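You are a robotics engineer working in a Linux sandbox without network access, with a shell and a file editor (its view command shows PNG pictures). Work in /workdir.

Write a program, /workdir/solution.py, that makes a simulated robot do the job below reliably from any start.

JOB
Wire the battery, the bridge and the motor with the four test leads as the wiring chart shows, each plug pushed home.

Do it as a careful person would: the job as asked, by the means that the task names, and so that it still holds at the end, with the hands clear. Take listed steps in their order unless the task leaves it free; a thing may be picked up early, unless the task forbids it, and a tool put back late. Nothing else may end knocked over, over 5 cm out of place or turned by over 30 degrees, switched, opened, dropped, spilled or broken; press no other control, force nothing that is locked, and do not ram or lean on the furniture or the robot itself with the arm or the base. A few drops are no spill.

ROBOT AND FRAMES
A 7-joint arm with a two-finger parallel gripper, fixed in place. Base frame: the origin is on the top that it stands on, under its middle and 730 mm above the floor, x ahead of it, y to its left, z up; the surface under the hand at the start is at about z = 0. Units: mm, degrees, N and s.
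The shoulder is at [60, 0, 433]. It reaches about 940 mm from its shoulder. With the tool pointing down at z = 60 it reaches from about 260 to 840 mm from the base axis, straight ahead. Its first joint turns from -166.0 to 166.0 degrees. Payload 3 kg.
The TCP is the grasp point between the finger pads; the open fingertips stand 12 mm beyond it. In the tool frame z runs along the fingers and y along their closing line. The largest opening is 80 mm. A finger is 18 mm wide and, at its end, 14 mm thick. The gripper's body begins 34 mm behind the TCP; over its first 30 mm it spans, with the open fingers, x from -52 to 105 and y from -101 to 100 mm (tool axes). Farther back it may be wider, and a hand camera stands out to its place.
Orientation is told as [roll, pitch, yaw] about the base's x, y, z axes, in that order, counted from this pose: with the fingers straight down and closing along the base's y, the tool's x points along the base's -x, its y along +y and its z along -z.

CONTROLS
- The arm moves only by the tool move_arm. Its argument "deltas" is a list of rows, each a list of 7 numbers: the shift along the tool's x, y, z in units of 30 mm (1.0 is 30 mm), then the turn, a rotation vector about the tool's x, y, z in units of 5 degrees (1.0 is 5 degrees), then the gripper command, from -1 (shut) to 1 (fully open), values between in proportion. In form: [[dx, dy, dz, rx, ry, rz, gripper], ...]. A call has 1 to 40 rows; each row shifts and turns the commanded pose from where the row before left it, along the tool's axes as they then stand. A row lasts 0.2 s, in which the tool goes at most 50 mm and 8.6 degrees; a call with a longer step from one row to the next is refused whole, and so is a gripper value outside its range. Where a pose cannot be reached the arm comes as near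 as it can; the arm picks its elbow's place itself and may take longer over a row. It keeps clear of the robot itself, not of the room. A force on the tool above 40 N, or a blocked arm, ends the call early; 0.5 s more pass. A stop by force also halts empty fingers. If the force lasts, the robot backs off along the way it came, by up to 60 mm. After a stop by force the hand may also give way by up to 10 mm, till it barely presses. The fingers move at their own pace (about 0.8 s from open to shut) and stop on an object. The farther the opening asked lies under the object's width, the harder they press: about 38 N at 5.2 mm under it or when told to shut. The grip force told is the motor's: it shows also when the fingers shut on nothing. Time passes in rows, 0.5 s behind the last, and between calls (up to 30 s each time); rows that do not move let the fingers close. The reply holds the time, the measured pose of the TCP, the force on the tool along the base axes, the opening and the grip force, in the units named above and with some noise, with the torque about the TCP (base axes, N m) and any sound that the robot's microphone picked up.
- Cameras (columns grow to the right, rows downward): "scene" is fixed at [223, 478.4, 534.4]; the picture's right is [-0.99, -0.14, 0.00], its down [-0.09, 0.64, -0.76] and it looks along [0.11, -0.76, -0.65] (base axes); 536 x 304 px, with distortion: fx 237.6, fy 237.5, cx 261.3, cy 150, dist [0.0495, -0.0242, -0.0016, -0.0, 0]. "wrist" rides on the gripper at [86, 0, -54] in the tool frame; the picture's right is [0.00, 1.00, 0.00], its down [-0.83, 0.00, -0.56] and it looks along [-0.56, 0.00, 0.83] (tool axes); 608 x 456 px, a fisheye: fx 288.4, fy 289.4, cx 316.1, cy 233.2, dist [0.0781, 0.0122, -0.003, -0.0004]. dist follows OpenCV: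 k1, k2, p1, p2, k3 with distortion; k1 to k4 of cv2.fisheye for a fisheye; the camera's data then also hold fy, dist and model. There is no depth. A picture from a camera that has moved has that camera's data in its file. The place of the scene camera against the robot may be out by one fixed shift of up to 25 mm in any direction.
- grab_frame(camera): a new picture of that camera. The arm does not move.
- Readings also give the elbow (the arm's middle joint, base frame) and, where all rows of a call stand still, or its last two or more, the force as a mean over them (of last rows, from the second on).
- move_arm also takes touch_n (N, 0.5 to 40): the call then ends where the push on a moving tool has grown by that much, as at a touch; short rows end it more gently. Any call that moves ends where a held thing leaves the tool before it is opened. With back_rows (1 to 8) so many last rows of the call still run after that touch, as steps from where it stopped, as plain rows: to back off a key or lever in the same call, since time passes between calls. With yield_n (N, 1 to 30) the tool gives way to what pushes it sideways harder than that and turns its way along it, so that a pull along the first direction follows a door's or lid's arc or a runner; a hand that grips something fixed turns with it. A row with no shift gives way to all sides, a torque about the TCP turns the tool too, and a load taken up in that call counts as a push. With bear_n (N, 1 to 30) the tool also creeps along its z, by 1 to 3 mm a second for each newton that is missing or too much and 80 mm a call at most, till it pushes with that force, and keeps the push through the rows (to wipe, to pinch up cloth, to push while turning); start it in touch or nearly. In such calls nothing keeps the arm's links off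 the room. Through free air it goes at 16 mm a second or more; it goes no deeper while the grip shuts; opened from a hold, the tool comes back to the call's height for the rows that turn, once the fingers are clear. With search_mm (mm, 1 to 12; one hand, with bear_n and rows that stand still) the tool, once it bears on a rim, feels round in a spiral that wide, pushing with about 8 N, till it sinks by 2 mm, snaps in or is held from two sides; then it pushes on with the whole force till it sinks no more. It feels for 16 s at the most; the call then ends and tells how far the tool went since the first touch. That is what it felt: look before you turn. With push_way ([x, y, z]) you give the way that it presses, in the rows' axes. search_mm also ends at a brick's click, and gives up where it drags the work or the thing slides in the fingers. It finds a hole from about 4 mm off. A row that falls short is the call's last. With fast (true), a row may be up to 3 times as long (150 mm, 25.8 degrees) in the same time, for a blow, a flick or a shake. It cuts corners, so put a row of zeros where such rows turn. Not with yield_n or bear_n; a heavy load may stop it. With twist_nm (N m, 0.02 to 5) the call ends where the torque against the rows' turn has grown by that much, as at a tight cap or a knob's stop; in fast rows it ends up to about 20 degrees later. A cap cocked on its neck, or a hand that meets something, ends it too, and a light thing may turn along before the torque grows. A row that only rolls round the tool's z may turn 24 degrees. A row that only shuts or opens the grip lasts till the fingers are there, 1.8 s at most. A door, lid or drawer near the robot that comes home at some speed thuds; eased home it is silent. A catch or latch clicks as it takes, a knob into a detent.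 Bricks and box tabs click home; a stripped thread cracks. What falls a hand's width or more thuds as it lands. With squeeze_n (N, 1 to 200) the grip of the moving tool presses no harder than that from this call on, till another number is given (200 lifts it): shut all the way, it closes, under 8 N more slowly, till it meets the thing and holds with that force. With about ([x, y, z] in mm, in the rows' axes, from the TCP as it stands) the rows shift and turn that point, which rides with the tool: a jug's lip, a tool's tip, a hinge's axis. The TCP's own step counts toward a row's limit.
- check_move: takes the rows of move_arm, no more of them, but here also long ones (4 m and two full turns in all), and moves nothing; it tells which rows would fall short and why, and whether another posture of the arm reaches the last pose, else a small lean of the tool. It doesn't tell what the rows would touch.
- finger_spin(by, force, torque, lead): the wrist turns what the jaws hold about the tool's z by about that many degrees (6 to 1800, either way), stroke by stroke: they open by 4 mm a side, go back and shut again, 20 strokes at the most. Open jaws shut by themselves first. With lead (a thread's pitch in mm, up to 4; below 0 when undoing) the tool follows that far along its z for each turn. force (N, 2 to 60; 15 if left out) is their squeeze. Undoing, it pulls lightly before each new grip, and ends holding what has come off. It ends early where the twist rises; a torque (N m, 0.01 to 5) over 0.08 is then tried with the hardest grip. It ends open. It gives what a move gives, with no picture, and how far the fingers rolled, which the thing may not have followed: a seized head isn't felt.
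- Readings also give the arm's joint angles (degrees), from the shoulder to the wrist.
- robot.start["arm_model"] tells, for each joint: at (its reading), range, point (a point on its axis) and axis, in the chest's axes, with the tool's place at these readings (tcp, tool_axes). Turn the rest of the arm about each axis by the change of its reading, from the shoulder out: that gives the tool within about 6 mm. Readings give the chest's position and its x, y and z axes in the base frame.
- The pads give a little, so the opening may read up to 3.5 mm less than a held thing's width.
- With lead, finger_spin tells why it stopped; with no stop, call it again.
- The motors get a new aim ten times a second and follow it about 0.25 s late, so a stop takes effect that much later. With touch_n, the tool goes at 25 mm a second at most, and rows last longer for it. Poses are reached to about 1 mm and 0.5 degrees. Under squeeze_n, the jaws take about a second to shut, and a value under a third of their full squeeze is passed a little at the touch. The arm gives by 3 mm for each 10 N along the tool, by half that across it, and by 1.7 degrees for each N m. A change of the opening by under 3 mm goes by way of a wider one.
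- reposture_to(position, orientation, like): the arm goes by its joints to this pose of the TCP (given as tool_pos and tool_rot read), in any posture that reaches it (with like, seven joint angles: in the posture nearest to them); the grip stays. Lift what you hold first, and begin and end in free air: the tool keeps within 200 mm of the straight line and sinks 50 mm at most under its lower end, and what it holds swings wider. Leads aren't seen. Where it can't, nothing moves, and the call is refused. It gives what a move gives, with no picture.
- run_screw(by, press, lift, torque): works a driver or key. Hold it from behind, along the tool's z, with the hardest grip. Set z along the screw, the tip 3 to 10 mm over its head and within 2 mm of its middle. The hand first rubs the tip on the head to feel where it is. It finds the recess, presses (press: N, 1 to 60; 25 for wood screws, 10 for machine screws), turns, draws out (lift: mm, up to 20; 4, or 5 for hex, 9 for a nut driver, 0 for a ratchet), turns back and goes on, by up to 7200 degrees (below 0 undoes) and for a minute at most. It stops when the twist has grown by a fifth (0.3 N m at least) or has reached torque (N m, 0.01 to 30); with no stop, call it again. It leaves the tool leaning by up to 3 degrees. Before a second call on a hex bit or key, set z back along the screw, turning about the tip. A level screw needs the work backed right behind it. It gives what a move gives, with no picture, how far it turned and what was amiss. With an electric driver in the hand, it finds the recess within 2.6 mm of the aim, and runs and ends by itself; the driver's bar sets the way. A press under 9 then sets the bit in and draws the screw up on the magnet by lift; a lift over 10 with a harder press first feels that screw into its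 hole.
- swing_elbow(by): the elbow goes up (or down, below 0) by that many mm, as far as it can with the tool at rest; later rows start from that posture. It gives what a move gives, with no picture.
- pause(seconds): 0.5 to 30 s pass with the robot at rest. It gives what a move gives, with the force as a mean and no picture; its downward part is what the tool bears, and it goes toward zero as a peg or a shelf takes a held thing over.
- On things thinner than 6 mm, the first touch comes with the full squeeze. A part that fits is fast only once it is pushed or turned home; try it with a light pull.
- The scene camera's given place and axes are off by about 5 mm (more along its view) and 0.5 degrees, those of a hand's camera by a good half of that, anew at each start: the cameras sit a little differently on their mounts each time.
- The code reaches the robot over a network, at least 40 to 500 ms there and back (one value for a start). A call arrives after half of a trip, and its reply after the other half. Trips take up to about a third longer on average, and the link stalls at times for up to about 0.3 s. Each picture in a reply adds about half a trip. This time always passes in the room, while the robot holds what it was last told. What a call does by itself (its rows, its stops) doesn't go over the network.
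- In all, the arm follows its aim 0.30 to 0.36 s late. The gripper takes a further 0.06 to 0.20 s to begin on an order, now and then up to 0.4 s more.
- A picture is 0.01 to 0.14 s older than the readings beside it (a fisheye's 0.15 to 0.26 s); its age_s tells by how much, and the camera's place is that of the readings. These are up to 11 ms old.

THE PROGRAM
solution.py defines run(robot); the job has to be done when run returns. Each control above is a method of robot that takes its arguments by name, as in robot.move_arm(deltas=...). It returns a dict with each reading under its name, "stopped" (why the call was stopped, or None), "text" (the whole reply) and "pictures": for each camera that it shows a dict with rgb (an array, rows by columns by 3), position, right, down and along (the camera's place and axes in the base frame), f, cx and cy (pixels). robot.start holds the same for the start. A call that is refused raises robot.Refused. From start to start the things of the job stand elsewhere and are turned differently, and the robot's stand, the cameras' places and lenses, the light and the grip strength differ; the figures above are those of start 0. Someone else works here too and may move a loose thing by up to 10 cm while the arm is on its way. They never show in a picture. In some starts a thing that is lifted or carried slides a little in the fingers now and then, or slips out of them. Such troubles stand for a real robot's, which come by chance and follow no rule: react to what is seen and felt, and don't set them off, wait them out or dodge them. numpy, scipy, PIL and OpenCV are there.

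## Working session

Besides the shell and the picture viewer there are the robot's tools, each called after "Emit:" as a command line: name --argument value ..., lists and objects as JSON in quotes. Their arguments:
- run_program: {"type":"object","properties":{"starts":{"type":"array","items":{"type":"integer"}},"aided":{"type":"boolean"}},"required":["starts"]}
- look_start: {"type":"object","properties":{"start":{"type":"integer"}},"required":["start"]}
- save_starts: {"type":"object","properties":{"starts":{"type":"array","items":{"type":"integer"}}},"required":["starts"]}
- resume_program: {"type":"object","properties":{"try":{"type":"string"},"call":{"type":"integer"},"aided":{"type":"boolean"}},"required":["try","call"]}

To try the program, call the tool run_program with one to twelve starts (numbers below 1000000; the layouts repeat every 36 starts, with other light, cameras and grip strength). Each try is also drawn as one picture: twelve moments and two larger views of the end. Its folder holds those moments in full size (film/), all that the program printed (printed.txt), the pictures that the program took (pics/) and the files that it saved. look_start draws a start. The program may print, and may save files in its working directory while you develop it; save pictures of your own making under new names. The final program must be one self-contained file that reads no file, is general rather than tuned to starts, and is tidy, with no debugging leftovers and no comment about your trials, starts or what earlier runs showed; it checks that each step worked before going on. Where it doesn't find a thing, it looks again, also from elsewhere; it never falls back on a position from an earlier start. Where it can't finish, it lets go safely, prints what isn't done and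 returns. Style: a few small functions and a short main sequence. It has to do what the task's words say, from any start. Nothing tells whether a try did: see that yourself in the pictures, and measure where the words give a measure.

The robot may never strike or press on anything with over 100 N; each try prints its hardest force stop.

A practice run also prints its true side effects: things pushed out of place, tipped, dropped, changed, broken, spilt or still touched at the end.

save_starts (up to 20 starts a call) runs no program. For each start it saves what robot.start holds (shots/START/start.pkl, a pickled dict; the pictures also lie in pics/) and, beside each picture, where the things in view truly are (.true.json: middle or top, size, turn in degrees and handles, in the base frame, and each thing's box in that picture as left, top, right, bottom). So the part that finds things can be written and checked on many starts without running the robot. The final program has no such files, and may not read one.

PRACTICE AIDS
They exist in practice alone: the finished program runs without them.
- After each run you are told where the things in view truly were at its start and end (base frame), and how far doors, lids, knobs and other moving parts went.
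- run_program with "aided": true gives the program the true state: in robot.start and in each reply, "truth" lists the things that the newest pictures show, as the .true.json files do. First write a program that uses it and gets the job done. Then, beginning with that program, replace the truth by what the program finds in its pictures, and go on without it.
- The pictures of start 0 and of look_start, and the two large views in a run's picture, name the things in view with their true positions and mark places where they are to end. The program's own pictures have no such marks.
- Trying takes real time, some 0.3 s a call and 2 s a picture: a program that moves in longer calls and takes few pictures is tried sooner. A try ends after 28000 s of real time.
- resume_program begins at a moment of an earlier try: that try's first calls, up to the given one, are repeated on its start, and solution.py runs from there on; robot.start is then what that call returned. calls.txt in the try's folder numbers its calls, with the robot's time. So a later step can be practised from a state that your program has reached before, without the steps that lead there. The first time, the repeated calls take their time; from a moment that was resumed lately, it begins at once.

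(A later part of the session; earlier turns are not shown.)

```bash
cd /workdir; sed -n 1,420p solution.py
```

```text
"""Wire the battery, the bridge and the motor with the four test leads.

The hand camera finds the row of sockets and is calibrated on it. From then on poses are in the bench's frame:
x runs along the row from the battery's +12 V, y points to the chart. A lying plug is gripped with the hand
leaning 45 degrees one way; with the hand leaning 45 degrees the other way its pin points down.
"""
from collections import Counter, namedtuple
from contextlib import suppress
from functools import lru_cache
from itertools import product

import cv2
import numpy as np
from scipy import ndimage
from scipy.optimize import least_squares
from scipy.spatial.transform import Rotation as Rot

SOCKETS = ["+12 V", "0 V", "IN+", "IN-", "OUT A", "OUT B", "PARK", "FAST", "SLOW", "COMMON"]
# The chart's connections, in the order in which they are made: OUT B is filled before the blue lead spans it.
WIRING = {"IN+": "red", "+12 V": "red", "IN-": "black", "0 V": "black",
          "OUT A": "blue", "OUT B": "yellow", "SLOW": "blue", "COMMON": "yellow"}
COLOURS = ["red", "black", "blue", "yellow"]
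PITCH, TOP = 42.0, 40.0
UP, DOWN = np.array([0.0, 0.0, 1.0]), np.diag([-1.0, 1.0, -1.0])
LENS, SIGHT = np.array([86.0, 0.0, -54.0]), np.array([-0.56, 0.0, 0.83])
# Joint angles that bring an arm which reaches round the back of the robot's mast over its top.
OVER_THE_MAST = [[35, -45, 70, 100, 42, 95, 100], [46, -43, 62, 95, 42, 55, 100], [66, -49, 48, 90, 38, 45, 95],
                 [85, -55, 35, 85, 35, 40, 90], [80, -40, -10, 65, 5, 45, 20], [70, -28, -15, 95, 0, 58, 10],
                 [60, -15, -20, 125, 0, 70, 0]]
# Manners of gripping a lying plug: flip, skew and lean of the hand, and its shift along and across the plug.
LEANING = [(0, skew, 45, abs(skew) / 7 - 6, aside) for skew in (0, -12, 12, -24, 24) for aside in (0, -3, 3)]
UPRIGHT = list(product((0, 180), (0, -25, 25), (0, -20, 20, 40), (0, -8, 8), (0, -3, 3)))
# The middle of a plug in the leaning grip, in the tool's axes.
HELD = np.array([-1.4, 0.0, 12.7])
# Aims for a plug that may sit askew in the fingers: tilt of the hand, and its shift backward and sideways.
POKES = [(0, 0, 0), (-3.5, 0, 0), (3.5, 0, 0), (-5, 1.2, 0), (-2, 0, 0), (2, 0, 0), (-5, 3.4, 0), (7, 0, 0),
         (0, 0, 2.2), (0, 0, -2.2), (-5, 6, 0), (11, 0, 0)]

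Plug = namedtuple("Plug", "colour centre axis score")


class Trouble(Exception):
    """A step did not work."""


def turn(axes, angles):
    return Rot.from_euler(axes, angles, degrees=True).as_matrix()


def facing(heading, lean=0.0):
    """Tool axes: the camera's side points along heading, and a positive lean raises it."""
    return turn("z", heading + 180) @ DOWN @ turn("y", lean)


def way(heading):
    return np.array([np.cos(np.radians(heading)), np.sin(np.radians(heading)), 0.0])


def heading_of(v):
    return np.degrees(np.arctan2(v[1], v[0]))


def gap(a, b):
    return np.linalg.norm(a - b, axis=-1)


@lru_cache
def hand_blocks(opening):
    """Points on the fingers, the palm, the cameras and the wrist, block by block, in the tool's axes."""
    y = opening / 2
    fingers = [(-9, 9, s * (y + inner), s * (y + outer), z0, z1) for s in (-1, 1)
               for inner, outer, z0, z1 in ((0, 14, -4, 12), (0, 22, -16, -4), (5, 34, -34, -16))]
    blocks = []
    for block in fingers + [(-24, 24, -101, 101, -100, -34), (-52, -30, -17, 17, -79, -44), (75, 105, -14, 14, -75, -49),
                            (-48, 48, -48, 48, -200, -100), (-110, 110, -60, 60, -330, -200), (-60, 60, -110, 110, -330, -200)]:
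        ends = np.reshape(block, (3, 2))
        grid = np.stack(np.meshgrid(*[np.linspace(a, b, 2 + int(abs(b - a) / (8 - ends[2, 1] / 8))) for a, b in ends]), -1)
        blocks.append(grid[(grid[..., None] == ends).any((-1, -2))])
    return blocks


class Arm:
    """The arm's kinematics, in the base frame."""

    def __init__(self, start):
        model, chest = start["arm_model"], np.array(start["chest axes"]).T
        self.zero, (self.low, self.high) = np.array(model["at"]), np.array(model["range"]).T
        self.points = np.array(model["point"]) @ chest.T + start["chest position"]
        self.axes = np.array(model["axis"]) @ chest.T
        self.tcp = chest @ model["tcp"] + start["chest position"]
        self.tool = chest @ np.array(model["tool_axes"]).T

    def forward(self, q):
        R, t, points, axes = np.eye(3)[None], np.zeros((1, 3)), [], []
        for j in range(7):
            points.append(np.broadcast_to(R @ self.points[j] + t, (len(q), 3)))
            R = R @ Rot.from_rotvec(np.outer(q[:, j] - self.zero[j], self.axes[j]), degrees=True).as_matrix()
            axes.append(R @ self.axes[j])
            t = points[j] - R @ self.points[j]
        return R @ self.tcp + t, R @ self.tool, np.stack(points, 1), np.stack(axes, 1)

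    def solve(self, p, R, q):
        for _ in range(20):
            tcp, tool, points, axes = self.forward(q)
            miss = np.c_[(p - tcp) / 300, Rot.from_matrix(R @ tool.transpose(0, 2, 1)).as_rotvec()]
            J = np.concatenate([np.cross(axes, tcp[:, None] - points) / 300, axes], 2)
            dq = (J @ np.linalg.solve(J.transpose(0, 2, 1) @ J + 1e-3 * np.eye(6), miss[..., None]))[..., 0]
            dq /= np.maximum(1, np.abs(dq).max(1, keepdims=True) / 0.5)
            q = np.clip(q + np.degrees(dq), self.low + 2, self.high - 2)
        return q, np.linalg.norm(miss, axis=1) < 0.003

    def posture(self, p, R):
        """The most relaxed joint angles for a pose, and their strain."""
        bearing = heading_of(p - self.points[0])
        seeds = [[bearing - q3, 30, q3, 120, q5, 30, q7]
                 for q3, q5, q7 in product((-40, -20, 0, 20, 40), (-70, 0, 70), (-160, -50, 60))]
        q, good = self.solve(p, R, np.array(seeds))
        tight = np.clip(1 - np.minimum(q - self.low, self.high - q) / 30, 0, 1)
        twisted, stretched = (q[:, 2] / 45) ** 2 + (q[:, 4] / 120) ** 2, ((62 - q[:, 3]).clip(0) / 11) ** 2
        strain = twisted + stretched + 3 * (tight ** 2).sum(1) + 50 * (q[:, 1] < -40)
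        strain[~good] = np.inf
        return q[strain.argmin()], strain.min()

    def route(self, q0, q1, splits=3):
        """Joint angles on the way to q1 that keep the tool near the straight line."""
        q = np.linspace(q0, q1, 9)
        tcp, tool, _, _ = self.forward(q)
        line = np.linspace(tcp[0], tcp[-1], 9)
        if splits == 0 or (gap(tcp, line).max() < 35 and np.abs(q1 - q0)[:6].max() < 70):
            return [q1]
        middle = self.solve(line[4], tool[4], q[4:5])[0][0]
        return self.route(q0, middle, splits - 1) + self.route(middle, q1, splits - 1)


class Hand:
    """The gripper and its camera, with poses in a frame of choice."""

    def __init__(self, robot):
        self.robot, self.arm = robot, Arm(robot.start)
        self.origin, self.frame = np.zeros(3), np.eye(3)
        self.opening, self.mount, self.heard = 80.0, np.zeros(6), ""
        self.reframe(self.origin, 0, robot.start)

    def reframe(self, origin, heading, reply=None):
        self.origin, self.frame = origin * [1, 1, 0], turn("z", heading)
        self.read(reply or self.reply)
        self.aim = self.p, self.R

    def read(self, reply):
        self.reply, self.q, self.width = reply, np.array(reply["joint angles"]), reply["width"]
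        self.p, self.R = (reply["tool_pos"] - self.origin) @ self.frame, self.frame.T @ turn("xyz", reply["tool_rot"]) @ DOWN
        self.heard += reply.get("heard", "")
        return reply

    def posture(self, p, R):
        return self.arm.posture(self.frame @ p + self.origin, self.frame @ R)

    def send(self, rows, **options):
        """Run rows; tell whether they ran to their end."""
        stopped = self.read(self.robot.move_arm(deltas=np.array(rows).tolist(), **options))["stopped"]
        if stopped or gap(self.p, self.aim[0]) > 3:
            self.aim = self.p, self.R
            return False
        return True

    def move(self, p, R=None, step=15.0, **options):
        """Go in a straight line; tell whether the hand arrived."""
        p0, R0 = self.aim
        spin = Rot.from_matrix(np.eye(3) if R is None else R0.T @ R).as_rotvec(degrees=True)
        n = int(np.ceil(max(gap(p, p0) / step, np.linalg.norm(spin) / 6, 1)))
        poses = [(p0 + (p - p0) * k / n, R0 @ Rot.from_rotvec(spin * k / n, degrees=True).as_matrix()) for k in range(n + 1)]
        rows = [[*(axes.T @ (p - p0) / n / 30), *(spin / n / 5), self.opening / 40 - 1] for _, axes in poses[:-1]]
        for k in range(0, n, 40):
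            self.aim = poses[min(k + 40, n)]
            if not self.send(rows[k:k + 40], **options):
                return False
        return True

    def follow(self, points, **options):
        """Go through points that lie close together, without turning."""
        steps = np.diff([self.aim[0], *points], axis=0) @ self.aim[1] / 30
        self.aim = points[-1], self.aim[1]
        return self.send([[*step, 0, 0, 0, self.opening / 40 - 1] for step in steps], **options)

    def grip(self, opening):
        self.opening = opening
        self.send([[0, 0, 0, 0, 0, 0, opening / 40 - 1]] * 2)

    def swing(self, route, pose=None):
        """Go through free air by these joint angles, and end at this exact pose of the base frame."""
        tcps, tools, _, _ = self.arm.forward(route)
        tcps[-1], tools[-1] = pose or (tcps[-1], tools[-1])
        for like, tcp, tool in zip(route, tcps, tools):
            angles = Rot.from_matrix(tool @ DOWN).as_euler("xyz", degrees=True)
            with suppress(self.robot.Refused):
                reply = self.robot.reposture_to(position=tcp.tolist(), orientation=angles.tolist(), like=like.tolist())
                if self.read(reply)["stopped"]:
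                    break
        self.aim = self.p, self.R

    def travel(self, p, R):
        """Go through free air to a pose, in a relaxed posture."""
        q, strain = self.posture(p, R)
        if strain < np.inf:
            self.swing(np.array(self.arm.route(self.q, q)), (self.frame @ p + self.origin, self.frame @ R))
        if gap(self.p, p) > 3 or np.abs(self.R - R).max() > 0.05:
            raise Trouble("the arm did not get to its place")
        self.aim = p, R

    def look(self):
        data = dict(self.robot.grab_frame(camera="wrist")["pictures"]["wrist"])
        data["position"] = data["position"] - self.origin
        data.update({key: data[key] @ self.frame for key in ("position", "right", "down", "along")})
        return Picture(data, self.R, self.mount, self.p, self.width)

    def look_from(self, lens, heading, lean):
        R = facing(heading, lean)
        self.travel(lens - R @ LENS, R)
        return self.look()


class Picture:
    """A camera's picture; mount is the correction of the camera's place and axes."""

    def __init__(self, data, tool=np.eye(3), mount=np.zeros(6), tcp=None, opening=None):
        self.data, self.tool, self.tcp, self.opening = data, tool, tcp, opening
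        self.rgb = data["rgb"].astype(np.float32)
        self.remount(mount)

    def remount(self, mount):
        data = self.data
        self.position = data["position"] + self.tool @ mount[:3]
        self.axes = Rot.from_rotvec(mount[3:], degrees=True).as_matrix() @ np.array([data["right"], data["down"], data["along"]])
        return self

    def project(self, points):
        data, v = self.data, (points - self.position) @ self.axes.T
        k, r = data["dist"], np.hypot(v[..., 0], v[..., 1]) + 1e-9
        t = np.minimum(np.arctan2(r, v[..., 2]), 1.2)
        if data["model"] == "fisheye":
            bent = t * np.polyval([k[3], k[2], k[1], k[0], 1], t * t)
        else:
            bent = np.tan(t) * np.polyval([k[1], k[0], 1], np.minimum(np.tan(t) ** 2, 2))
        return v[..., :2] * (bent / r)[..., None] * [data["f"], data["fy"]] + [data["cx"], data["cy"]]

    def lookup(self, image, points, outside=0.0):
        """An image's values at a 2-D array of points in space."""
        uv = self.project(points).astype(np.float32)
        return cv2.remap(image, uv[..., 0], uv[..., 1], cv2.INTER_LINEAR, borderValue=(outside,) * 4)

    def sample(self, points):
        return np.log(self.lookup(self.rgb, points) + 12)


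def patch(centre, half, step):
    x, y = np.meshgrid(*[np.arange(-half, half + step / 2, step)] * 2, indexing="ij")
    return centre + np.stack([x, y, 0 * x], -1)


def peaks(score, points, least, most=40):
    at = np.argwhere((score == ndimage.maximum_filter(score, 7)) & (score > least))
    return points[tuple(at[np.argsort(-score[tuple(at.T)])][:most].T)]


def find_motor(picture, base=np.zeros(3), step=2.5):
    """Score, middle and heading of the best row of four green sockets."""
    points = patch(base + TOP * UP, 1000, step)
    view = picture.sample(points)
    r, g, b = np.moveaxis(cv2.GaussianBlur(view, (0, 0), 4 / step) - cv2.GaussianBlur(view, (0, 0), 12 / step), -1, 0)
    green = np.minimum(np.minimum(g - r, 2 * (g - b)), -r)
    ways = np.array([way(h) * scale for h in np.arange(0, 360, 1.5) for scale in (0.94, 1, 1.06)])
    best = (0.0, None, None)
    for first in peaks(green, points, 0.03):
        row = first + ways[:, None] * np.arange(7)[:, None] * PITCH / 2
        v = ndimage.map_coordinates(green, np.moveaxis((row - points[0, 0])[..., :2] / step, -1, 0), order=1)
        score = v[:, ::2].min(1) - v[:, 1::2].max(1).clip(0)
        k = score.argmax()
        if score[k] > best[0]:
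            best = (score[k], row[k, 3], heading_of(ways[k] * np.sign(np.cross(ways[k], first - base)[2])))
    return best


def find_sockets(picture, motor, heading, step=1.5):
    """Rough places of the ten sockets, from the battery's +12 V to the motor's COMMON."""
    along = way(heading)
    points = patch(motor - 300 * along, 400, step)
    view = picture.sample(points)
    r, g, b = np.moveaxis(cv2.GaussianBlur(view, (0, 0), 4 / step) - cv2.GaussianBlur(view, (0, 0), 12 / step), -1, 0)
    dark = -(r + g + b) / 3 - 2 * np.abs(r - g)
    pairs = []
    for red in peaks(np.minimum(r - g, -b), points, 0.04):
        x, y, _ = turn("z", -heading) @ (red - motor)
        v = ndimage.map_coordinates(dark, ((red + np.outer([0.5, 1, 1.5], along * PITCH) - points[0, 0])[:, :2] / step).T, order=1)
        if abs(y) < 30 and x < -150 and v[1] - max(v[0], v[2], 0) > 0.03:
            pairs.append((x, red))
    if len(pairs) != 2:
        raise Trouble("the battery's and the bridge's sockets were not found")
    (_, battery), (_, bridge) = sorted(pairs, key=lambda pair: pair[0])
    return np.array([first + along * PITCH * k for first, n in ((battery, 2), (bridge, 4), (motor - 1.5 * PITCH * along, 4)) for k in range(n)])


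def spot_socket(picture, guess, white, reach, step=0.4):
    """The pixel of a socket's middle: its coloured collar, or the dark hole of a white one."""
    points = patch(guess, reach + 13, step)
    grey = picture.sample(points).mean(-1)
    radius, soft = (2.2, 1.2) if white else (8.5, 1.2)
    offsets = patch(np.zeros(3), 12, step)
    r = np.linalg.norm(offsets, axis=-1) + 1e-9
    edge = (r - radius) * np.exp(-((r - radius) / soft) ** 2 / 2) / np.maximum(r, 1)
    sector = (np.arctan2(offsets[..., 1], offsets[..., 0]) // (np.pi / 3)).astype(int)
    parts = []
    for k in range(-3, 3):
        outer, inner = (edge * (sector == k)).clip(0), (-edge * (sector == k)).clip(0)
        parts.append(cv2.filter2D(grey, -1, (outer / outer.sum() - inner / inner.sum()).astype(np.float32)))
    score = np.where(np.abs(points - guess).max(-1) <= reach, np.mean(parts, 0), 0)
    i, j = np.unravel_index(score.argmax(), score.shape)
    if np.min(parts, 0)[i, j] < max(0.03, 0.45 * score[i, j]) or score[i - 1:i + 2, j - 1:j + 2].min() == 0:
        return None
    shift = [(a - c) / (2 * (a - 2 * b + c)) for a, b, c in (score[i - 1:i + 2, j], score[i, j - 1:j + 2])]
    return picture.project(points[i, j] + step * np.array([*shift, 0]))


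def calibrate(pictures, sockets):
    """Fit the sockets' places and the hand camera's mounting to all pictures at once."""
    x = np.r_[np.zeros(6), sockets[:, :2].ravel(), TOP, TOP]
    white = np.isin(np.arange(10), (4, 5))

    def places(x):
        return np.c_[x[6:26].reshape(10, 2), np.where(white, x[27], x[26])]

    def misses(x):
        fitted = np.array([picture.remount(x[:6]).project(places(x)) for picture in pictures])
        gaps = np.linalg.norm(np.diff(places(x)[:, :2], axis=0), axis=1)[[0, 2, 3, 4, 6, 7, 8]]
        return np.r_[np.concatenate([(fitted[n, k] - uv) / 0.3 for n, k, uv in seen]), x[:3] / 4, x[3:6] / 0.4, (gaps - PITCH) / 0.2, (x[26:] - TOP) / 5]

    for reach in (12, 3):
        seen = [(n, k, spot_socket(picture.remount(x[:6]), place, white[k], reach))
                for n, picture in enumerate(pictures) for k, place in enumerate(places(x))
                if np.linalg.norm(place - picture.position) < (330 if white[k] else 420)]
        seen = [sight for sight in seen if sight[2] is not None]
        fit = least_squares(misses, x, loss="cauchy", f_scale=2)
        x = fit.x
    if len(seen) < 20 or np.median(np.abs(fit.fun)) > 2:
        raise Trouble("the sockets were not seen clearly")
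    return x[:6], places(x)


def glimpse_motor(hand, pictures):
    """Find the motor's sockets in these pictures, or else by looking around."""
    score, motor, heading = max([(0, None, None)] + [find_motor(Picture(data)) for data in pictures], key=lambda found: found[0])
    hand.reframe(np.zeros(3), 0)
    hand.move(hand.p * [1, 1, 0] + 380 * UP, step=25)
    if hand.reply["elbow"][0] < -100:
        hand.swing(np.array(OVER_THE_MAST))
    bearing = heading_of(hand.p)
    for swing in (0, -35, -70, 35, -105):
        with suppress(Trouble):
            if score <= 0.1:
                hand.travel(330 * way(bearing + swing) + 400 * UP, facing(bearing + swing + 180, -15))
                score, motor, heading = find_motor(hand.look())
    if score <= 0.1:
        raise Trouble("the motor's sockets were not found")
    return motor, heading


def measure_bench(hand, shift):
    """Measure the sockets, calibrate the hand camera on them and take the bench's frame."""
    pictures = []
    for x, y, heading, lean, distance in ((-240, -60, -90, 15, 350), (-300, -40, 0, 0, 260), (-240, 0, -90, -20, 230),
                                          (-240, -100, -90, 34, 230), (-180, -40, 180, 0, 260)):
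        pictures.append(hand.look_from([x + shift, y, TOP] - facing(heading, lean) @ SIGHT * distance, heading, lean))
    _, motor, heading = find_motor(pictures[0], base=-hand.origin @ hand.frame)
    if motor is None:
        raise Trouble("the motor's sockets were not found again")
    hand.mount, sockets = calibrate(pictures, find_sockets(pictures[0], motor, heading))
    sockets = sockets @ hand.frame.T + hand.origin
    hand.reframe(sockets[0], heading_of(sockets[-1] - sockets[0]))
    return Bench((sockets - hand.origin) @ hand.frame, -hand.origin @ hand.frame, hand.frame)


def find_bench(hand):
    """The bench, looked for from other places if need be; None if it is not found."""
    for pictures, shift in ((hand.robot.start["pictures"].values(), 0), ([], 30), ([], -30)):
        with suppress(Trouble):
            hand.reframe(*glimpse_motor(hand, pictures))
            return measure_bench(hand, shift)
    return None


class Bench:
    """What stands and lies on the bench."""

    def __init__(self, sockets, base, frame):
        self.sockets, self.base, self.frame = dict(zip(SOCKETS, sockets)), base, frame
        self.boxes = [(sockets[first, 0] - 26, sockets[last, 0] + 26) for first, last in ((0, 1), (2, 5), (6, 9))]
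        self.seated, self.snapped, self.heights, self.checked = {}, {}, {}, set()
        self.plugs, self.views, self.tried = [], [], []
        self.failures, self.unrest, self.dice = Counter(), 0, np.random.default_rng(0)

    def anchor(self, colour):
        """The socket that already holds a plug of this colour, if any."""
        return next((name for name in self.seated if WIRING[name] == colour), None)

    def note_failure(self, socket):
        self.failures[socket] += 1
        self.unrest = min(self.failures[socket], 2)

    def whim(self):
        """A random cost, so that what has failed is not tried in just the same way again."""
        return self.unrest * self.dice.random()

    def height(self, points):
        """How high the fixed things and the seated plugs reach under these points, with a margin."""
        x, y = points[..., 0], points[..., 1]
        ahead, left, _ = np.moveaxis((points - self.base) @ self.frame.T, -1, 0)
        robot = np.maximum((np.hypot(ahead, left) < 125) * 300, ((ahead < 160) & (left > -143) & (left < 228)) * 113)
        height = np.maximum((y > 55) * (2 * (y - 55) + TOP), robot)
        for left, right in self.boxes:
            height = np.maximum(height, ((x > left - 3) & (x < right + 3) & (np.abs(y) < 41)) * (TOP + 1))
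            height = np.maximum(height, ((np.abs(x - (left + right) / 2) < 12) & (np.abs(y) < 60)) * 6)
```

```bash
cd /workdir; sed -n 420,700p solution.py
```

```text
            height = np.maximum(height, ((np.abs(x - (left + right) / 2) < 12) & (np.abs(y) < 60)) * 6)
        for name in self.seated:
            height = np.maximum(height, (np.hypot(x - self.sockets[name][0], y) < 13) * 84)
        return height

    def is_clear(self, p, R, opening, wanted=None):
        """Whether the hand fits there without touching a fixed thing or another plug."""
        points = p + np.concatenate(hand_blocks(opening)) @ R.T
        low = points[points[:, 2] < 60]
        for plug in self.plugs:
            if wanted is None or gap(plug.centre, wanted.centre) > 10:
                nearest = plug.centre + np.outer(((low - plug.centre) @ plug.axis).clip(-12, 12), plug.axis)
                if ((gap(low[:, :2], nearest[:, :2]) < 7) & (low[:, 2] < nearest[:, 2] + 6)).any():
                    return False
        return (points[:, 2] > self.height(points)).all()

    def clutter(self, centre, heading, along, across, but=None):
        """The share of a rectangle's grid that the surveys show covered by leads, but for those of one colour."""
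        points = centre + np.stack(np.meshgrid(along, across, [0.0]), -1)[:, :, 0] @ turn("z", heading).T
        return np.mean([np.max([view.lookup(view.tints[colour], points) for colour in COLOURS if colour != but], 0) for view in self.views])


def hand_mask(picture):
    """The pixels that show the hand itself or the lens's dark corners."""
    mask = (cv2.blur(picture.rgb.max(-1), (5, 5)) < 1).astype(np.uint8)
    for block in hand_blocks(picture.opening)[:7]:
        uv = picture.project(picture.tcp + block @ picture.tool.T)
        if np.ptp(block[:, 1]) < 100:
            cv2.fillConvexPoly(mask, cv2.convexHull(uv.astype(np.int32)), 1)
        else:
            edge = uv[(block[:, 0] == block[:, 0].max()) & (block[:, 2] == block[:, 2].max())]
            cv2.fillPoly(mask, [np.r_[edge, [[2000, 2000], [-2000, 2000]]].astype(np.int32)], 1)
    return cv2.dilate(mask, np.ones((5, 5), np.uint8)) > 0


def tint(picture, distance):
    """Add to the picture how much each pixel looks like each lead's plastic, and where the hand hides the view."""
    def disc(width):
        return cv2.getStructuringElement(cv2.MORPH_ELLIPSE, (int(width * picture.data["f"] / distance) | 1,) * 2)

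    log = np.log(picture.rgb + 12)
    r, g, b = np.moveaxis(cv2.GaussianBlur(log, (0, 0), 0.7) - np.median(log[20:280:4, 100:500:4], (0, 1)), -1, 0)
    dark = cv2.morphologyEx((r + g + b) / 3, cv2.MORPH_BLACKHAT, disc(28))
    red, blue, yellow = (r - g - 0.6 * np.abs(g - b)) / 0.5, (b - r) / 0.45, (g - b - 0.6 * np.abs(r - g)) / 0.45
    black = dark / 0.55 - 1.5 * np.maximum(np.maximum(red, blue), yellow).clip(0)
    black = np.maximum(black, 0.8 * cv2.morphologyEx(black.clip(0, 1), cv2.MORPH_CLOSE, disc(11)) * (dark / 0.1).clip(0.5, 1))
    red, blue, yellow = (1.5 * value / cv2.dilate(value, disc(12)).clip(1) - 0.1 for value in (red, blue, yellow))
    picture.hidden = hand_mask(picture).astype(np.float32)
    picture.tints = {colour: (1.25 * value - 0.25).clip(0, 1).astype(np.float32) * (1 - picture.hidden)
                     for colour, value in zip(COLOURS, (red, black, blue, yellow))}
    return picture


def outline():
    """Places along and across a plug, and their weights: positive on its body and tail, negative around them."""
    s, t = (v.ravel() for v in np.meshgrid(np.arange(-31.0, 28, 2), np.arange(-12.0, 12.1, 1.5)))
    inside = np.maximum(np.minimum(6.5 - np.abs(t), 15.5 - np.abs(s)), np.where(s < 0, np.where(s > -25, 3.3, 2) - np.abs(t), -9))
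    weight = np.tanh(inside / 1.5) * np.exp(-inside.clip(None, 0) ** 2 / 50)
    return np.array([s ** 0, s, s * s, t, s * t]), np.where(weight > 0, weight / weight.clip(0).sum(), -weight / weight.clip(None, 0).sum())


TERMS, WEIGHTS = outline()


def likeness(views, colour, centres, axes):
    """How well plugs with these middles and axes would explain the views; 1 is a perfect match."""
    s, t = np.array([[-20, -20, 0, 0, 20, 20], [-8, 8, -8, 8, -8, 8]])
    blend = np.linalg.pinv(np.array([s ** 0, s, s * s, t, s * t])) @ TERMS
    scores = []
    for view in views:
        across = np.cross(axes, centres - view.position)
        across /= np.linalg.norm(across, axis=-1, keepdims=True)
        corners = view.project(centres[:, None] + s[:, None] * axes[:, None] + t[:, None] * across[:, None])
        u, v = (np.moveaxis(corners, -1, 0) @ blend).astype(np.float32)
        shown, hidden = (cv2.remap(image, u, v, cv2.INTER_LINEAR, borderValue=edge) for image, edge in ((view.tints[colour], 0), (view.hidden, 1)))
        scores.append(shown @ WEIGHTS + 0.6 * hidden @ WEIGHTS.clip(0))
    return np.mean(scores, 0)


def fit_plug(views, colour, centres, axes, spread):
    """Refine the best of these guesses; spread is how far to search along x, y, z and in the axis's x, y, z."""
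    random = np.random.default_rng(0)
    for shrink in (1, 1, 0.6, 0.6, 0.35, 0.35, 0.2, 0.1, 0):
        axes = axes / np.linalg.norm(axes, axis=1, keepdims=True)
        score = likeness(views, colour, centres, axes)
        plug = Plug(colour, centres[score.argmax()], axes[score.argmax()], score.max())
        steps = random.normal(size=(50, 6)) * (random.random((50, 6)) < 0.6) * spread * shrink
        steps[0] = 0
        centres, axes = np.maximum(plug.centre + steps[:, :3], [-np.inf, -np.inf, 6]), plug.axis + steps[:, 3:]
    return plug


def plug_at(views, colour, point):
    """The plug that best explains the views near this point; it is taken to lie flat unless they speak against it."""
    ways = np.array([way(heading) + rise * UP for heading in range(0, 360, 15) for rise in (0, -0.6, 0.6)] + [-UP + [0.1, 0, 0]])
    plug = fit_plug(views, colour, np.tile(point, (len(ways), 1)), ways, [3, 3, 3, 0.15, 0.15, 0.15])
    plug = max(plug, fit_plug(views, colour, plug.centre[None], -plug.axis[None], [2, 2, 1, 0.1, 0.1, 0.1]), key=lambda fit: fit.score)
    flat = fit_plug(views, colour, plug.centre[None] * [1, 1, 0] + 6 * UP, plug.axis[None] * [1, 1, 0], [1.5, 1.5, 0, 0.07, 0.07, 0])
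    return flat if plug.centre[2] < 14 and flat.score > plug.score - 0.04 else plug


def find_plugs(bench, middle):
    """The loose plugs that both views show, each where the colours of both agree on a thick body."""
    def doubt(points):
        return 0.15 * (np.abs(points[..., 1] + 220) > 170) + (points[..., 2] < bench.height(points) - 1)

    grid = np.array([patch(np.array([middle, -170, z]), 330, 2)[:, 44:-45] for z in range(6, 67, 10)], np.float32)
    sheet = grid.reshape(-1, *grid.shape[2:])
    hidden = [view.lookup(view.hidden, sheet, 1).reshape(grid.shape[:3]) for view in bench.views]
    tints = [view.lookup(np.dstack(list(view.tints.values())), sheet).reshape(*grid.shape[:3], 4) for view in bench.views]
    free = (gap(grid[0], bench.base) > 190) & (np.minimum(*hidden) < 0.5) & ((np.maximum(*hidden) < 0.5) | (grid[..., 2] < 10))
    weight = free * (1 - 2 * doubt(grid))
    plugs = []
    for k, colour in enumerate(COLOURS):
        thick = ndimage.gaussian_filter(np.minimum(tints[0][..., k] + hidden[0], tints[1][..., k] + hidden[1]), (0, 2, 2)) * weight
        found = [plug_at(bench.views, colour, point) for point in peaks(thick, grid, 0.4, 12)]
        taken = [socket + rise * UP for socket in bench.sockets.values() for rise in (0, 15)]
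        room = 2 - sum(WIRING[name] == colour for name in bench.seated)
        for plug in sorted(found, key=lambda fit: doubt(fit.centre) - fit.score):
            if plug.score > 0.55 + doubt(plug.centre) and room > 0 and gap(np.array(taken), plug.centre).min() > 11:
                plugs.append(plug)
                taken.append(plug.centre)
                room -= 1
    return plugs


def survey(hand, bench, middle, front):
    """Look at the bench around this x from two sides, and by so much farther to the front."""
    near = max(middle - 90, bench.base[0] + 350)
    lenses = sorted([((near, -270 - front, 340), 8), ((near + 170, -140 - front, 340), 28)], key=lambda view: abs(view[0][0] - hand.p[0]))
    bench.views = [tint(hand.look_from(np.array(lens), -90, lean), 340) for lens, lean in lenses]
    bench.plugs = find_plugs(bench, middle)


def look_closely(hand, plug):
    """The plug's place as a picture from close by shows it."""
    picture = hand.look()
    centres = patch(plug.centre, 12, 2).reshape(-1, 3)
    seen = fit_plug([tint(picture, gap(picture.position, plug.centre))], plug.colour, centres, np.tile(plug.axis, (len(centres), 1)), [1, 1, 0, 0.08, 0.08, 0])
    if seen.score < 0.55 or gap(seen.centre, plug.centre) > 6 or seen.axis @ plug.axis < 0.97:
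        raise Trouble(f"the {plug.colour} plug is not where it was")
    return seen


def plug_height(picture, socket, colour, step=0.25):
    """How far the plug in this socket stands above its seat, by its shoulders in a level view.

    The height is infinite if the plug's colour is not there, and nan if its shoulders cannot be made out.
    """
    across = np.cross(socket - picture.position, UP)
    z, t = np.meshgrid(np.arange(4, 56, step), np.arange(-14, 14.1, step), indexing="ij")
    points, body = socket + z[..., None] * UP + t[..., None] * across / np.linalg.norm(across), (np.abs(t) < 3.5) & (z < 27)
    if picture.lookup(tint(picture, gap(picture.position, socket)).tints[colour], points)[body].mean() < 0.55:
        return np.inf
    unlike = picture.sample(points)
    unlike = unlike[z[:, 0] >= 19] - np.median(unlike[body & (z > 14)], 0)
    unlike = np.linalg.norm(unlike - 0.5 * unlike.mean(-1, keepdims=True), axis=-1).clip(0, 0.4) / 0.4
    z, t = np.meshgrid(np.arange(-6, 6.1, step), np.arange(-10, 10.1, step), indexing="ij")
    shoulders = ((np.abs(t) > 4.2) & (np.abs(t) < 5.6) & (np.abs(z) < 3)) * np.sign(z)
    flanks = (z < -1) * (1.0 * (np.abs(t) > 8.5) / 1.5 - (np.abs(t) < 5.5) / 5.5)
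    template = sum(share * part / part.clip(0).sum() for share, part in ((0.7, shoulders), (0.3, flanks)))
    score = cv2.matchTemplate(unlike, template.astype(np.float32), cv2.TM_CCORR).max(1)
    return socket[2] - TOP + score.argmax() * step - 4 if score.max() > 0.3 else np.nan


def grip_pose(plug, flip, skew, lean, along, aside):
    """The pose and the opening for a grip on a lying plug; shutting the fingers takes out the skew."""
    heading = heading_of(plug.axis)
    R = facing(heading + flip + skew, lean)
    tips = 9 * abs(R[2, 0]) - 12 * R[2, 2]
    p = plug.centre + along * plug.axis + aside * way(heading + 90) - 3 * R[:, 2] * [1, 1, 0] + (tips - 4.3) * UP
    return p, R, 22 + 0.35 * abs(skew)


def hover(p, R):
    return p + 85 * UP - 45 * R[:, 2] * [1, 1, 0]


def strain_at(hand, p, R):
    """How awkward it is for the arm to come down to a pose; infinite if too awkward."""
    strain = hand.posture(p, R)[1]
    if strain < 3.5:
        strain = max(strain, hand.posture(hover(p, R), R)[1])
    return strain if strain < 3.5 else np.inf


def cheapest(bench, options, further_cost):
    """The best of some (cost, choice) pairs once their further costs are added. After failures, chance has a say."""
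    best = (np.inf, None)
    for cost, choice in sorted(((cost + bench.whim(), choice) for cost, choice in options), key=lambda option: option[0]):
        if cost < best[0]:
            best = min(best, (cost + further_cost(choice), choice), key=lambda option: option[0])
    return best


def plan_grip(hand, bench, plug, manners, place=None):
    """The cost and the manner of the best grip on a plug, which must also suit the place where it is to be laid."""
    def crowding(p, R, opening):
        tips, heading, along = (p + 4 * R[:, 2]) * [1, 1, 0] + (plug.centre[2] - 4) * UP, heading_of(R[:, 0]), np.arange(-10, 11, 2)
        under = bench.clutter(tips, heading, along, np.outer([-1, 1], np.arange(2, 15, 2) + opening / 2).ravel())
        between = bench.clutter(tips, heading, along, np.linspace(-1, 1, 13) * opening / 2, plug.colour)
        return 12 * under + 40 * max(0, between - 0.04)

    def further_cost(manner):
        grips = [grip_pose(plug, *manner)] + ([grip_pose(place, manner[0], 0, *manner[2:])] if place else [])
        return np.mean([strain_at(hand, p, R) for p, R, _ in grips]) if all(bench.is_clear(*grip, plug) for grip in grips) else np.inf

    doubt = 4 * (1 - plug.score) + 2.5 * sum(other.colour == plug.colour and gap(other.centre, plug.centre) < 10 for other in bench.tried)
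    costs = [doubt + crowding(*grip_pose(plug, *manner)) + np.abs(manner) @ [0, 1 / 15, 1 / 25, 1 / 20, 1 / 6] for manner in manners]
    return cheapest(bench, zip(costs, manners), further_cost)


def free_place(hand, bench, plug, tail, lengths):
    """A clear place near the plug where it would lie ready for the leaning grip, with its lead trailing toward tail."""
    def further_cost(place):
        p, R, opening = grip_pose(place, *LEANING[0])
        return strain_at(hand, p, R) if bench.is_clear(p, R, opening, plug) else np.inf

    options = []
    for length, heading in product(lengths, range(-180, 180, 8)):
        centre = tail * [1, 1, 0] + length * way(heading) + 6 * UP
        if -360 < centre[1] < -130 and gap(centre, bench.base) > 320:
            clutter = sum(bench.clutter(centre, heading, np.arange(-size - 8, size, 3), np.arange(-size, size, 3), plug.colour) for size in (38, 62))
            options.append((100 * clutter + gap(centre, plug.centre) / 100 + max(0, 210 + centre[1]) / 30, Plug(plug.colour, centre, way(heading), 1)))
    return cheapest(bench, options, further_cost)[1] or Plug(plug.colour, np.array([250.0, -220.0, 6.0]), way(-90), 1)


def plan_shift(hand, bench, plug):
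    """The cost of laying a plug ready for the leaning grip, the manner of the grip from above, and the place."""
    anchor = bench.anchor(plug.colour)
    tail, lengths = (bench.sockets[anchor], range(200, 281, 20)) if anchor else (plug.centre - 130 * plug.axis, range(130, 271, 20))
    place = free_place(hand, bench, plug, tail, lengths)
    cost, manner = plan_grip(hand, bench, plug, UPRIGHT, place)
    return cost + gap(plug.centre, place.centre) / 100, manner, place


def plan_pinch(hand, bench, colour):
    """The pose for pinching a lead's cable where it lies by itself, as near to a plug as may be."""
    def further_cost(pose):
        return strain_at(hand, *pose) if bench.is_clear(*pose, 14) else np.inf

    grid = patch(np.array([260, -250, 2]), 320, 1)[:, 80:-120]
    own = np.min([view.lookup(view.tints[colour], grid) for view in bench.views], 0)
    anything = np.max([view.lookup(image, grid) for view in bench.views for image in view.tints.values()], 0)
    thickest = peaks(cv2.GaussianBlur(own, (0, 0), 6) * (gap(grid, bench.base) > 190), grid, -1, 1)
    options = []
    for heading in range(0, 180, 15):
        s, t, _ = np.abs(np.moveaxis(patch(np.zeros(3), 26, 1) @ turn("z", heading), -1, 0))
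        strand, flanks = (((s < 12) & part) / ((s < 12) & part).sum() for part in (t < 1.5, (t > 5) & (t < 22)))
        along, beside = cv2.filter2D(own, -1, strand), cv2.filter2D(anything, -1, flanks)
        for point in peaks((along - 5 * beside) * (along > 0.4), grid, 0.01):
            at = tuple((point - grid[0, 0])[:2].astype(int))
            cost = 10 * (1 - along[at]) + 50 * beside[at] + gap(point, thickest[0]) / 25
            options += [(cost, (point + 11 * UP, facing(heading + flip))) for flip in (0, 180)]
    cost, pose = cheapest(bench, options, further_cost)
    if cost == np.inf:
        raise Trouble(f"the {colour} lead was not found")
    return pose


def plan_seat(hand, bench, socket, held, liked=-90):
    """The hand's pose when the held plug is home; held is the middle of its body in the tool's axes."""
    def pose(heading):
        R = facing(heading, -45)
        return bench.sockets[socket] + 15 * UP - R @ held, R

    def further_cost(heading):
        p, R = pose(heading)
        return strain_at(hand, p, R) if bench.is_clear(p - 4 * UP, R, 22) else np.inf

    return pose(cheapest(bench, [(abs(heading - liked) / 20, heading) for heading in range(-130, -39, 10)], further_cost)[1] or -90)


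def check_hold(hand):
    if hand.width < 8:
        raise Trouble("the plug is not in the fingers")


def take(hand, bench, plug, manner):
    """Look at a lying plug from close by, grip it, and return its middle in the tool's axes.
```

```bash
cd /workdir; sed -n 700,980p solution.py; cat dev/final.py
```

```text
    A grip that is too wide is tried higher up, above a cable; if it stays so, the plug lies on its edge.
    """
    bench.tried.append(plug)
    p, R, opening = grip_pose(plug, *manner)
    hand.travel(hover(p, R), R)
    hand.grip(opening)
    p, R, _ = grip_pose(look_closely(hand, plug), *manner)
    if not hand.move(p + 25 * UP, R) or (not hand.move(p, step=2.5, touch_n=5) and hand.p[2] > p[2] + 3.5):
        raise Trouble("something is in the fingers' way")
    hand.grip(0)
    for rise in (4, 2):
        if hand.width > 13:
            hand.grip(opening)
            hand.move(p + rise * UP)
            hand.grip(0)
    if not 8 < hand.width < 17.5:
        raise Trouble("the fingers did not close on the plug")
    return (8 * way(heading_of(hand.R[:, 0])) + (max(plug.centre[2], hand.width / 2) - hand.p[2]) * UP) @ hand.R


def lift(hand, height):
    hand.move(hand.aim[0] * [1, 1, 0] + height * UP, step=20)
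    check_hold(hand)


def lay_down(hand, place, manner):
    """Bring the held plug down pin first, so that its lead trails behind it, and let go."""
    p, R, _ = grip_pose(place, manner[0], 0, *manner[2:])
    hand.travel(hover(p, R), R)
    hand.move(p - 25 * place.axis + 50 * UP)
    hand.move(p - 8 * place.axis + 14 * UP)
    hand.move(p + UP, step=2.5, touch_n=4)
    hand.grip(26)
    hand.move(hover(p, R))


def front_line(hand, bench, socket):
    """The direction from a socket to a clear place in front of it, nearly a lead's length away."""
    front = Plug(WIRING[socket], bench.sockets[socket] + 350 * way(-98), way(-98), 1)
    return free_place(hand, bench, front, bench.sockets[socket], [350]).axis


def pinch(hand, p, R):
    """Feel for the bench on both sides of a cable and pinch it."""
    hand.travel(hover(p, R), R)
    hand.grip(14)
    hand.move(p + 15 * UP)
    hand.move(p - 5 * UP, step=1.2, touch_n=4)
    hand.move(hand.p + 0.8 * UP)
    hand.grip(0)
    hand.move(hand.p + 200 * UP, step=10)
    if hand.width < 1.5:
        raise Trouble("the cable is not in the fingers")


def spread(hand, bench, socket):
    """Lift a lead by its cable and let it down along a bent line, so that its ends come to lie apart."""
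    pinch(hand, *plan_pinch(hand, bench, WIRING[socket]))
    line, foot = front_line(hand, bench, socket), bench.sockets[socket] * [1, 1, 0]
    hand.travel(foot + 250 * line + 400 * UP, facing(-90))
    hand.move(foot + 250 * line + 280 * UP)
    hand.move(foot + 130 * line + 110 * UP)
    hand.move(foot + 130 * line + [110, 0, 16], step=10, touch_n=8)
    let_go(hand, bench, socket)
    bench.note_failure(socket)


def lay_out(hand, bench, socket, held):
    """Lift the whole lead by the held plug, let its other end down far in front, and drag it low to the socket.

    The lead is then taut, and with the hand turned it passes beside the fingers, not under the plug. Return the hand's pose for home.
    """
    line = front_line(hand, bench, socket)
    p, R = plan_seat(hand, bench, socket, held, heading_of(line) + 50)
    far = (p + 465 * line) * [1, 1, 0]
    lift(hand, 220)
    hand.travel(far + 440 * UP, R)
    hand.move(far + 310 * UP)
    hand.move(p + 200 * line + 110 * UP, step=20)
    hand.travel(*hand.aim)
    hand.move(p + 110 * line + 28 * UP)
    hand.move(p + 15 * line + 26 * UP, step=5, touch_n=10)
    return p, R


def carry(hand, bench, socket, held):
    """Bring the second plug of a lead over its socket; after a failure from higher up, so that the lead falls otherwise."""
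    p, R = plan_seat(hand, bench, socket, held)
    lift(hand, 130)
    hand.travel(hover(p, R) + 45 * bench.unrest * UP, R)
    hand.move(p + [0, 12 * bench.unrest, 60 + 45 * bench.unrest])
    hand.move(p + [0, 12 * bench.unrest, 36])
    return p, R


def brush(hand, p, R, start):
    """Feel for the box's top and skim the pin around the socket, to brush leads aside. Return p at the height that was felt."""
    ring = p + 10 * np.array([way(start + angle) for angle in range(0, 406, 18)])
    hand.move(ring[0] + 24 * UP, R, step=4, touch_n=8)
    hand.move(ring[0] + 8 * UP, step=1.2, touch_n=4)
    felt = (hand.p[2] - p[2] - 15) * UP
    check_hold(hand)
    hand.follow(ring + felt + 16.3 * UP, touch_n=8)
    return p + felt.clip(-3, 4)


def poke(hand, p, R, tilt, back, aside):
    """Lower the held plug gently, and push it on if its pin finds the hole; tell whether it went in."""
    aim = p - back * way(heading_of(R[:, 0])) + aside * R[:, 1]
    hand.move(aim + 20 * UP, R @ turn("y", tilt), step=2.5, touch_n=15)
    aim -= ((hand.p - hand.aim[0]) * [1, 1, 0]).clip(-1.5, 1.5)
    hand.heard = ""
    hand.move(aim + 18.5 * UP)
    hand.move(aim + 6 * UP, step=1.2, touch_n=9)
    if hand.p[2] < p[2] + 12:
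        hand.move(hand.aim[0] * [1, 1, 0] + (p[2] - 5.5) * UP, step=1.2, touch_n=20)
    check_hold(hand)
    if hand.p[2] < p[2] - 2.5 and "snap" not in hand.heard:
        raise Trouble("the plug has turned in the fingers")
    entered = hand.p[2] < p[2] + 7
    if not entered:
        hand.move(aim + 21 * UP, step=8)
    return entered


def press_home(hand, p, R):
    """If the plug has stuck short of home, let the socket set it upright, grip it anew and push harder."""
    depth = hand.p[2] - p[2]
    if depth > 1.5 or "snap" not in hand.heard:
        hand.grip(22)
        hand.move(p + max(depth, 0) * UP, R, step=3, touch_n=8)
        hand.grip(0)
        hand.move(p - 6.5 * UP, step=1.2, touch_n=28)


def viewpoint(p, R):
    return p + 70 * way(heading_of(R[:, 0])) + 35 * UP


def plug_in(hand, bench, socket, held):
    """Bring the held plug to its socket, push it home, let go and draw back to the viewpoint."""
    p, R = (carry if bench.anchor(WIRING[socket]) else lay_out)(hand, bench, socket, held)
    for n, aim in enumerate(POKES):
        if n % 4 == 0:
            home = brush(hand, p, R, -70 + 30 * n + 100 * bench.whim())
        if poke(hand, home, R, *aim):
            break
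    else:
        raise Trouble("the plug did not go in")
    press_home(hand, home, R)
    hand.grip(22)
    bench.seated[socket], bench.snapped[socket] = (p, R), "snap" in hand.heard
    hand.move(viewpoint(p, R), R, step=8)


def revisit(hand, p, R):
    if gap(hand.p, viewpoint(p, R)) > 5:
        hand.travel(hover(viewpoint(p, R), R), R)
    hand.move(viewpoint(p, R), R)


def replug(hand, bench, socket):
    """Take a plug out of its socket and put it in anew."""
    bench.note_failure(socket)
    del bench.seated[socket]
    p, R = bench.seated[socket] = plan_seat(hand, bench, socket, HELD)
    bench.checked.discard(socket)
    revisit(hand, p, R)
    hand.grip(24)
    if not hand.move(p + UP, step=3, touch_n=8):
        hand.move(viewpoint(p, R), step=8)
        raise Trouble(f"the plug in {socket} cannot be reached")
    hand.grip(0)
    if hand.width > 8:
        hand.move(p + 28 * UP, step=3)
        check_hold(hand)
    del bench.seated[socket]
    check_hold(hand)
    plug_in(hand, bench, socket, HELD)


def inspect(hand, bench, socket):
    """See that a plug stands as low as the others, in more views if in doubt. One that does not is put in anew.

    Where leads hide its shoulders, it is enough that it has snapped in and is still there.
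    """
    p, R = bench.seated[socket]
    usual, margin = np.median([*bench.heights.values(), 0]), 1.2 + 1 / (1 + len(bench.heights))
    revisit(hand, p, R)
    heights = []
    for aside in (0, -18, 18, -36, 36):
        if aside:
            hand.move(viewpoint(p, R) + aside * R[:, 1], step=8)
        heights.append(plug_height(hand.look(), bench.sockets[socket], WIRING[socket]))
        likely = [h for h in heights if abs(h - usual) < 5]
        height = np.median(likely or [np.inf])
        if height < usual + margin - (aside == 0) * 0.4:
            break
    else:
        if len(likely) < 2 and bench.snapped[socket] and heights.count(np.inf) < 2:
            height = usual
    hand.move(hover(*hand.aim))
    if height < usual + margin:
        bench.heights[socket] = height
        bench.checked.add(socket)
    else:
        replug(hand, bench, socket)


def work_on(hand, bench, socket):
    """Look at the bench and take the next step for this socket: plug a plug in, lay one ready, or lay its lead out anew."""
    colour, anchor = WIRING[socket], bench.anchor(WIRING[socket])
    survey(hand, bench, (170 if colour in ("red", "black") else 330) + 60 * (bench.whim() - bench.whim()), 50 if anchor and bench.failures[socket] % 2 == 0 else 0)
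    plugs = [plug for plug in bench.plugs if plug.colour == colour and plug.score > (0.55, 0.65, 0.8)[bench.failures[socket] % 3]]
    nothing = (np.inf, None, None, None)
    flat = [plug for plug in plugs if plug.centre[2] < 8.5 and abs(plug.axis[2]) < 0.12]
    cost, manner, plug, *_ = min([nothing] + [(*plan_grip(hand, bench, plug, LEANING), plug) for plug in flat], key=lambda plan: plan[0])
    if cost < 8:
        return plug_in(hand, bench, socket, take(hand, bench, plug, manner))
    cost, manner, place, plug = min([nothing] + [(*plan_shift(hand, bench, plug), plug) for plug in plugs], key=lambda plan: plan[0])
    if cost < 14:
        take(hand, bench, plug, manner)
        lift(hand, 90)
        return lay_down(hand, place, manner)
    if not bench.failures[socket]:
        raise Trouble(f"no loose {colour} plug was found within reach")
    return replug(hand, bench, anchor) if anchor else spread(hand, bench, socket)


def let_go(hand, bench, socket):
    """Lay a plug that is still held on the bench, and raise the open hand."""
    if hand.opening == 0 and hand.width > 1 and hand.p[2] > 30:
        hand.move(hand.p * [1, 1, 0] + max(130, hand.p[2]) * UP)
        tail = bench.sockets[bench.anchor(WIRING[socket]) or socket]
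        try:
            lay_down(hand, free_place(hand, bench, Plug(WIRING[socket], hand.p, UP, 1), tail, range(200, 281, 20)), LEANING[0])
        except Trouble:
            hand.move(hand.p * [1, 1, 0] + 16 * UP, step=4, touch_n=4)
    hand.grip(30)
    hand.move(hand.p * [1, 1, 0] + max(150, hand.p[2]) * UP)


def wire_up(hand, bench):
    """Go on until each socket has been seen to hold its plug, or too much has failed."""
    bench.checked.clear()
    for _ in range(70):
        todo = [name for name in WIRING if name not in bench.checked]
        if not todo or sum(bench.failures.values()) > 16:
            return
        socket = min(todo, key=lambda name: bench.failures[name] // 5)
        bench.unrest = min(bench.failures[socket], 2)
        try:
            (inspect if socket in bench.seated else work_on)(hand, bench, socket)
        except (Trouble, hand.robot.Refused):
            bench.note_failure(socket)
            let_go(hand, bench, socket)


def run(robot):
    hand = Hand(robot)
    bench = find_bench(hand)
    if bench is None:
        print("Not done: the sockets were not found, so no lead is plugged in.")
        return
    wire_up(hand, bench)
    if len(bench.checked) == len(WIRING):
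        wire_up(hand, bench)
    hand.move(hand.p * [1, 1, 0] + max(220, hand.p[2]) * UP)
    hand.grip(80)
    for socket, colour in WIRING.items():
        if socket not in bench.checked:
            print(f"Not done: no {colour} plug was seen to be home in {socket}.")
import glob,ast,builtins
lines=''.join(open(f).read() for f in sorted(glob.glob('/workdir/src/[0-9]_*.py'))).split('\n')
text='\n'.join(l for l in lines if not l.strip().startswith('say(') and not l.endswith('# dbg'))
open('/workdir/solution.py','w').write(text)
tree=ast.parse(text)
used={n.id for n in ast.walk(tree) if isinstance(n,ast.Name) and isinstance(n.ctx,ast.Load)}|{n.attr for n in ast.walk(tree) if isinstance(n,ast.Attribute) and isinstance(n.ctx,ast.Load)}
made={n.id for n in ast.walk(tree) if isinstance(n,ast.Name) and isinstance(n.ctx,ast.Store)}|{n.name for n in ast.walk(tree) if isinstance(n,(ast.FunctionDef,ast.ClassDef))}|{(a.asname or a.name) for n in ast.walk(tree) if isinstance(n,(ast.Import,ast.ImportFrom)) for a in n.names}|{n.attr for n in ast.walk(tree) if isinstance(n,ast.Attribute) and isinstance(n.ctx,ast.Store)}
args={n.arg for n in ast.walk(tree) if isinstance(n,ast.arg)}
print('unused',made-used); print('undefined',{n.id for n in ast.walk(tree) if isinstance(n,ast.Name)}-made-args-set(dir(builtins)))
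for f in ast.walk(tree):
    if isinstance(f,ast.FunctionDef):
        loads={n.id for n in ast.walk(f) if isinstance(n,ast.Name) and isinstance(n.ctx,ast.Load)}
        st={n.id for n in ast.walk(f) if isinstance(n,ast.Name) and isinstance(n.ctx,ast.Store)}|{a.arg for a in f.args.args}
        if st-loads-{'_'}: print(f.name,st-loads-{'_'})
print(len(text.split('\n')),'lines; longest',max(map(len,text.split('\n'))), 'over 130:',sum(len(l)>130 for l in text.split('\n')))
```

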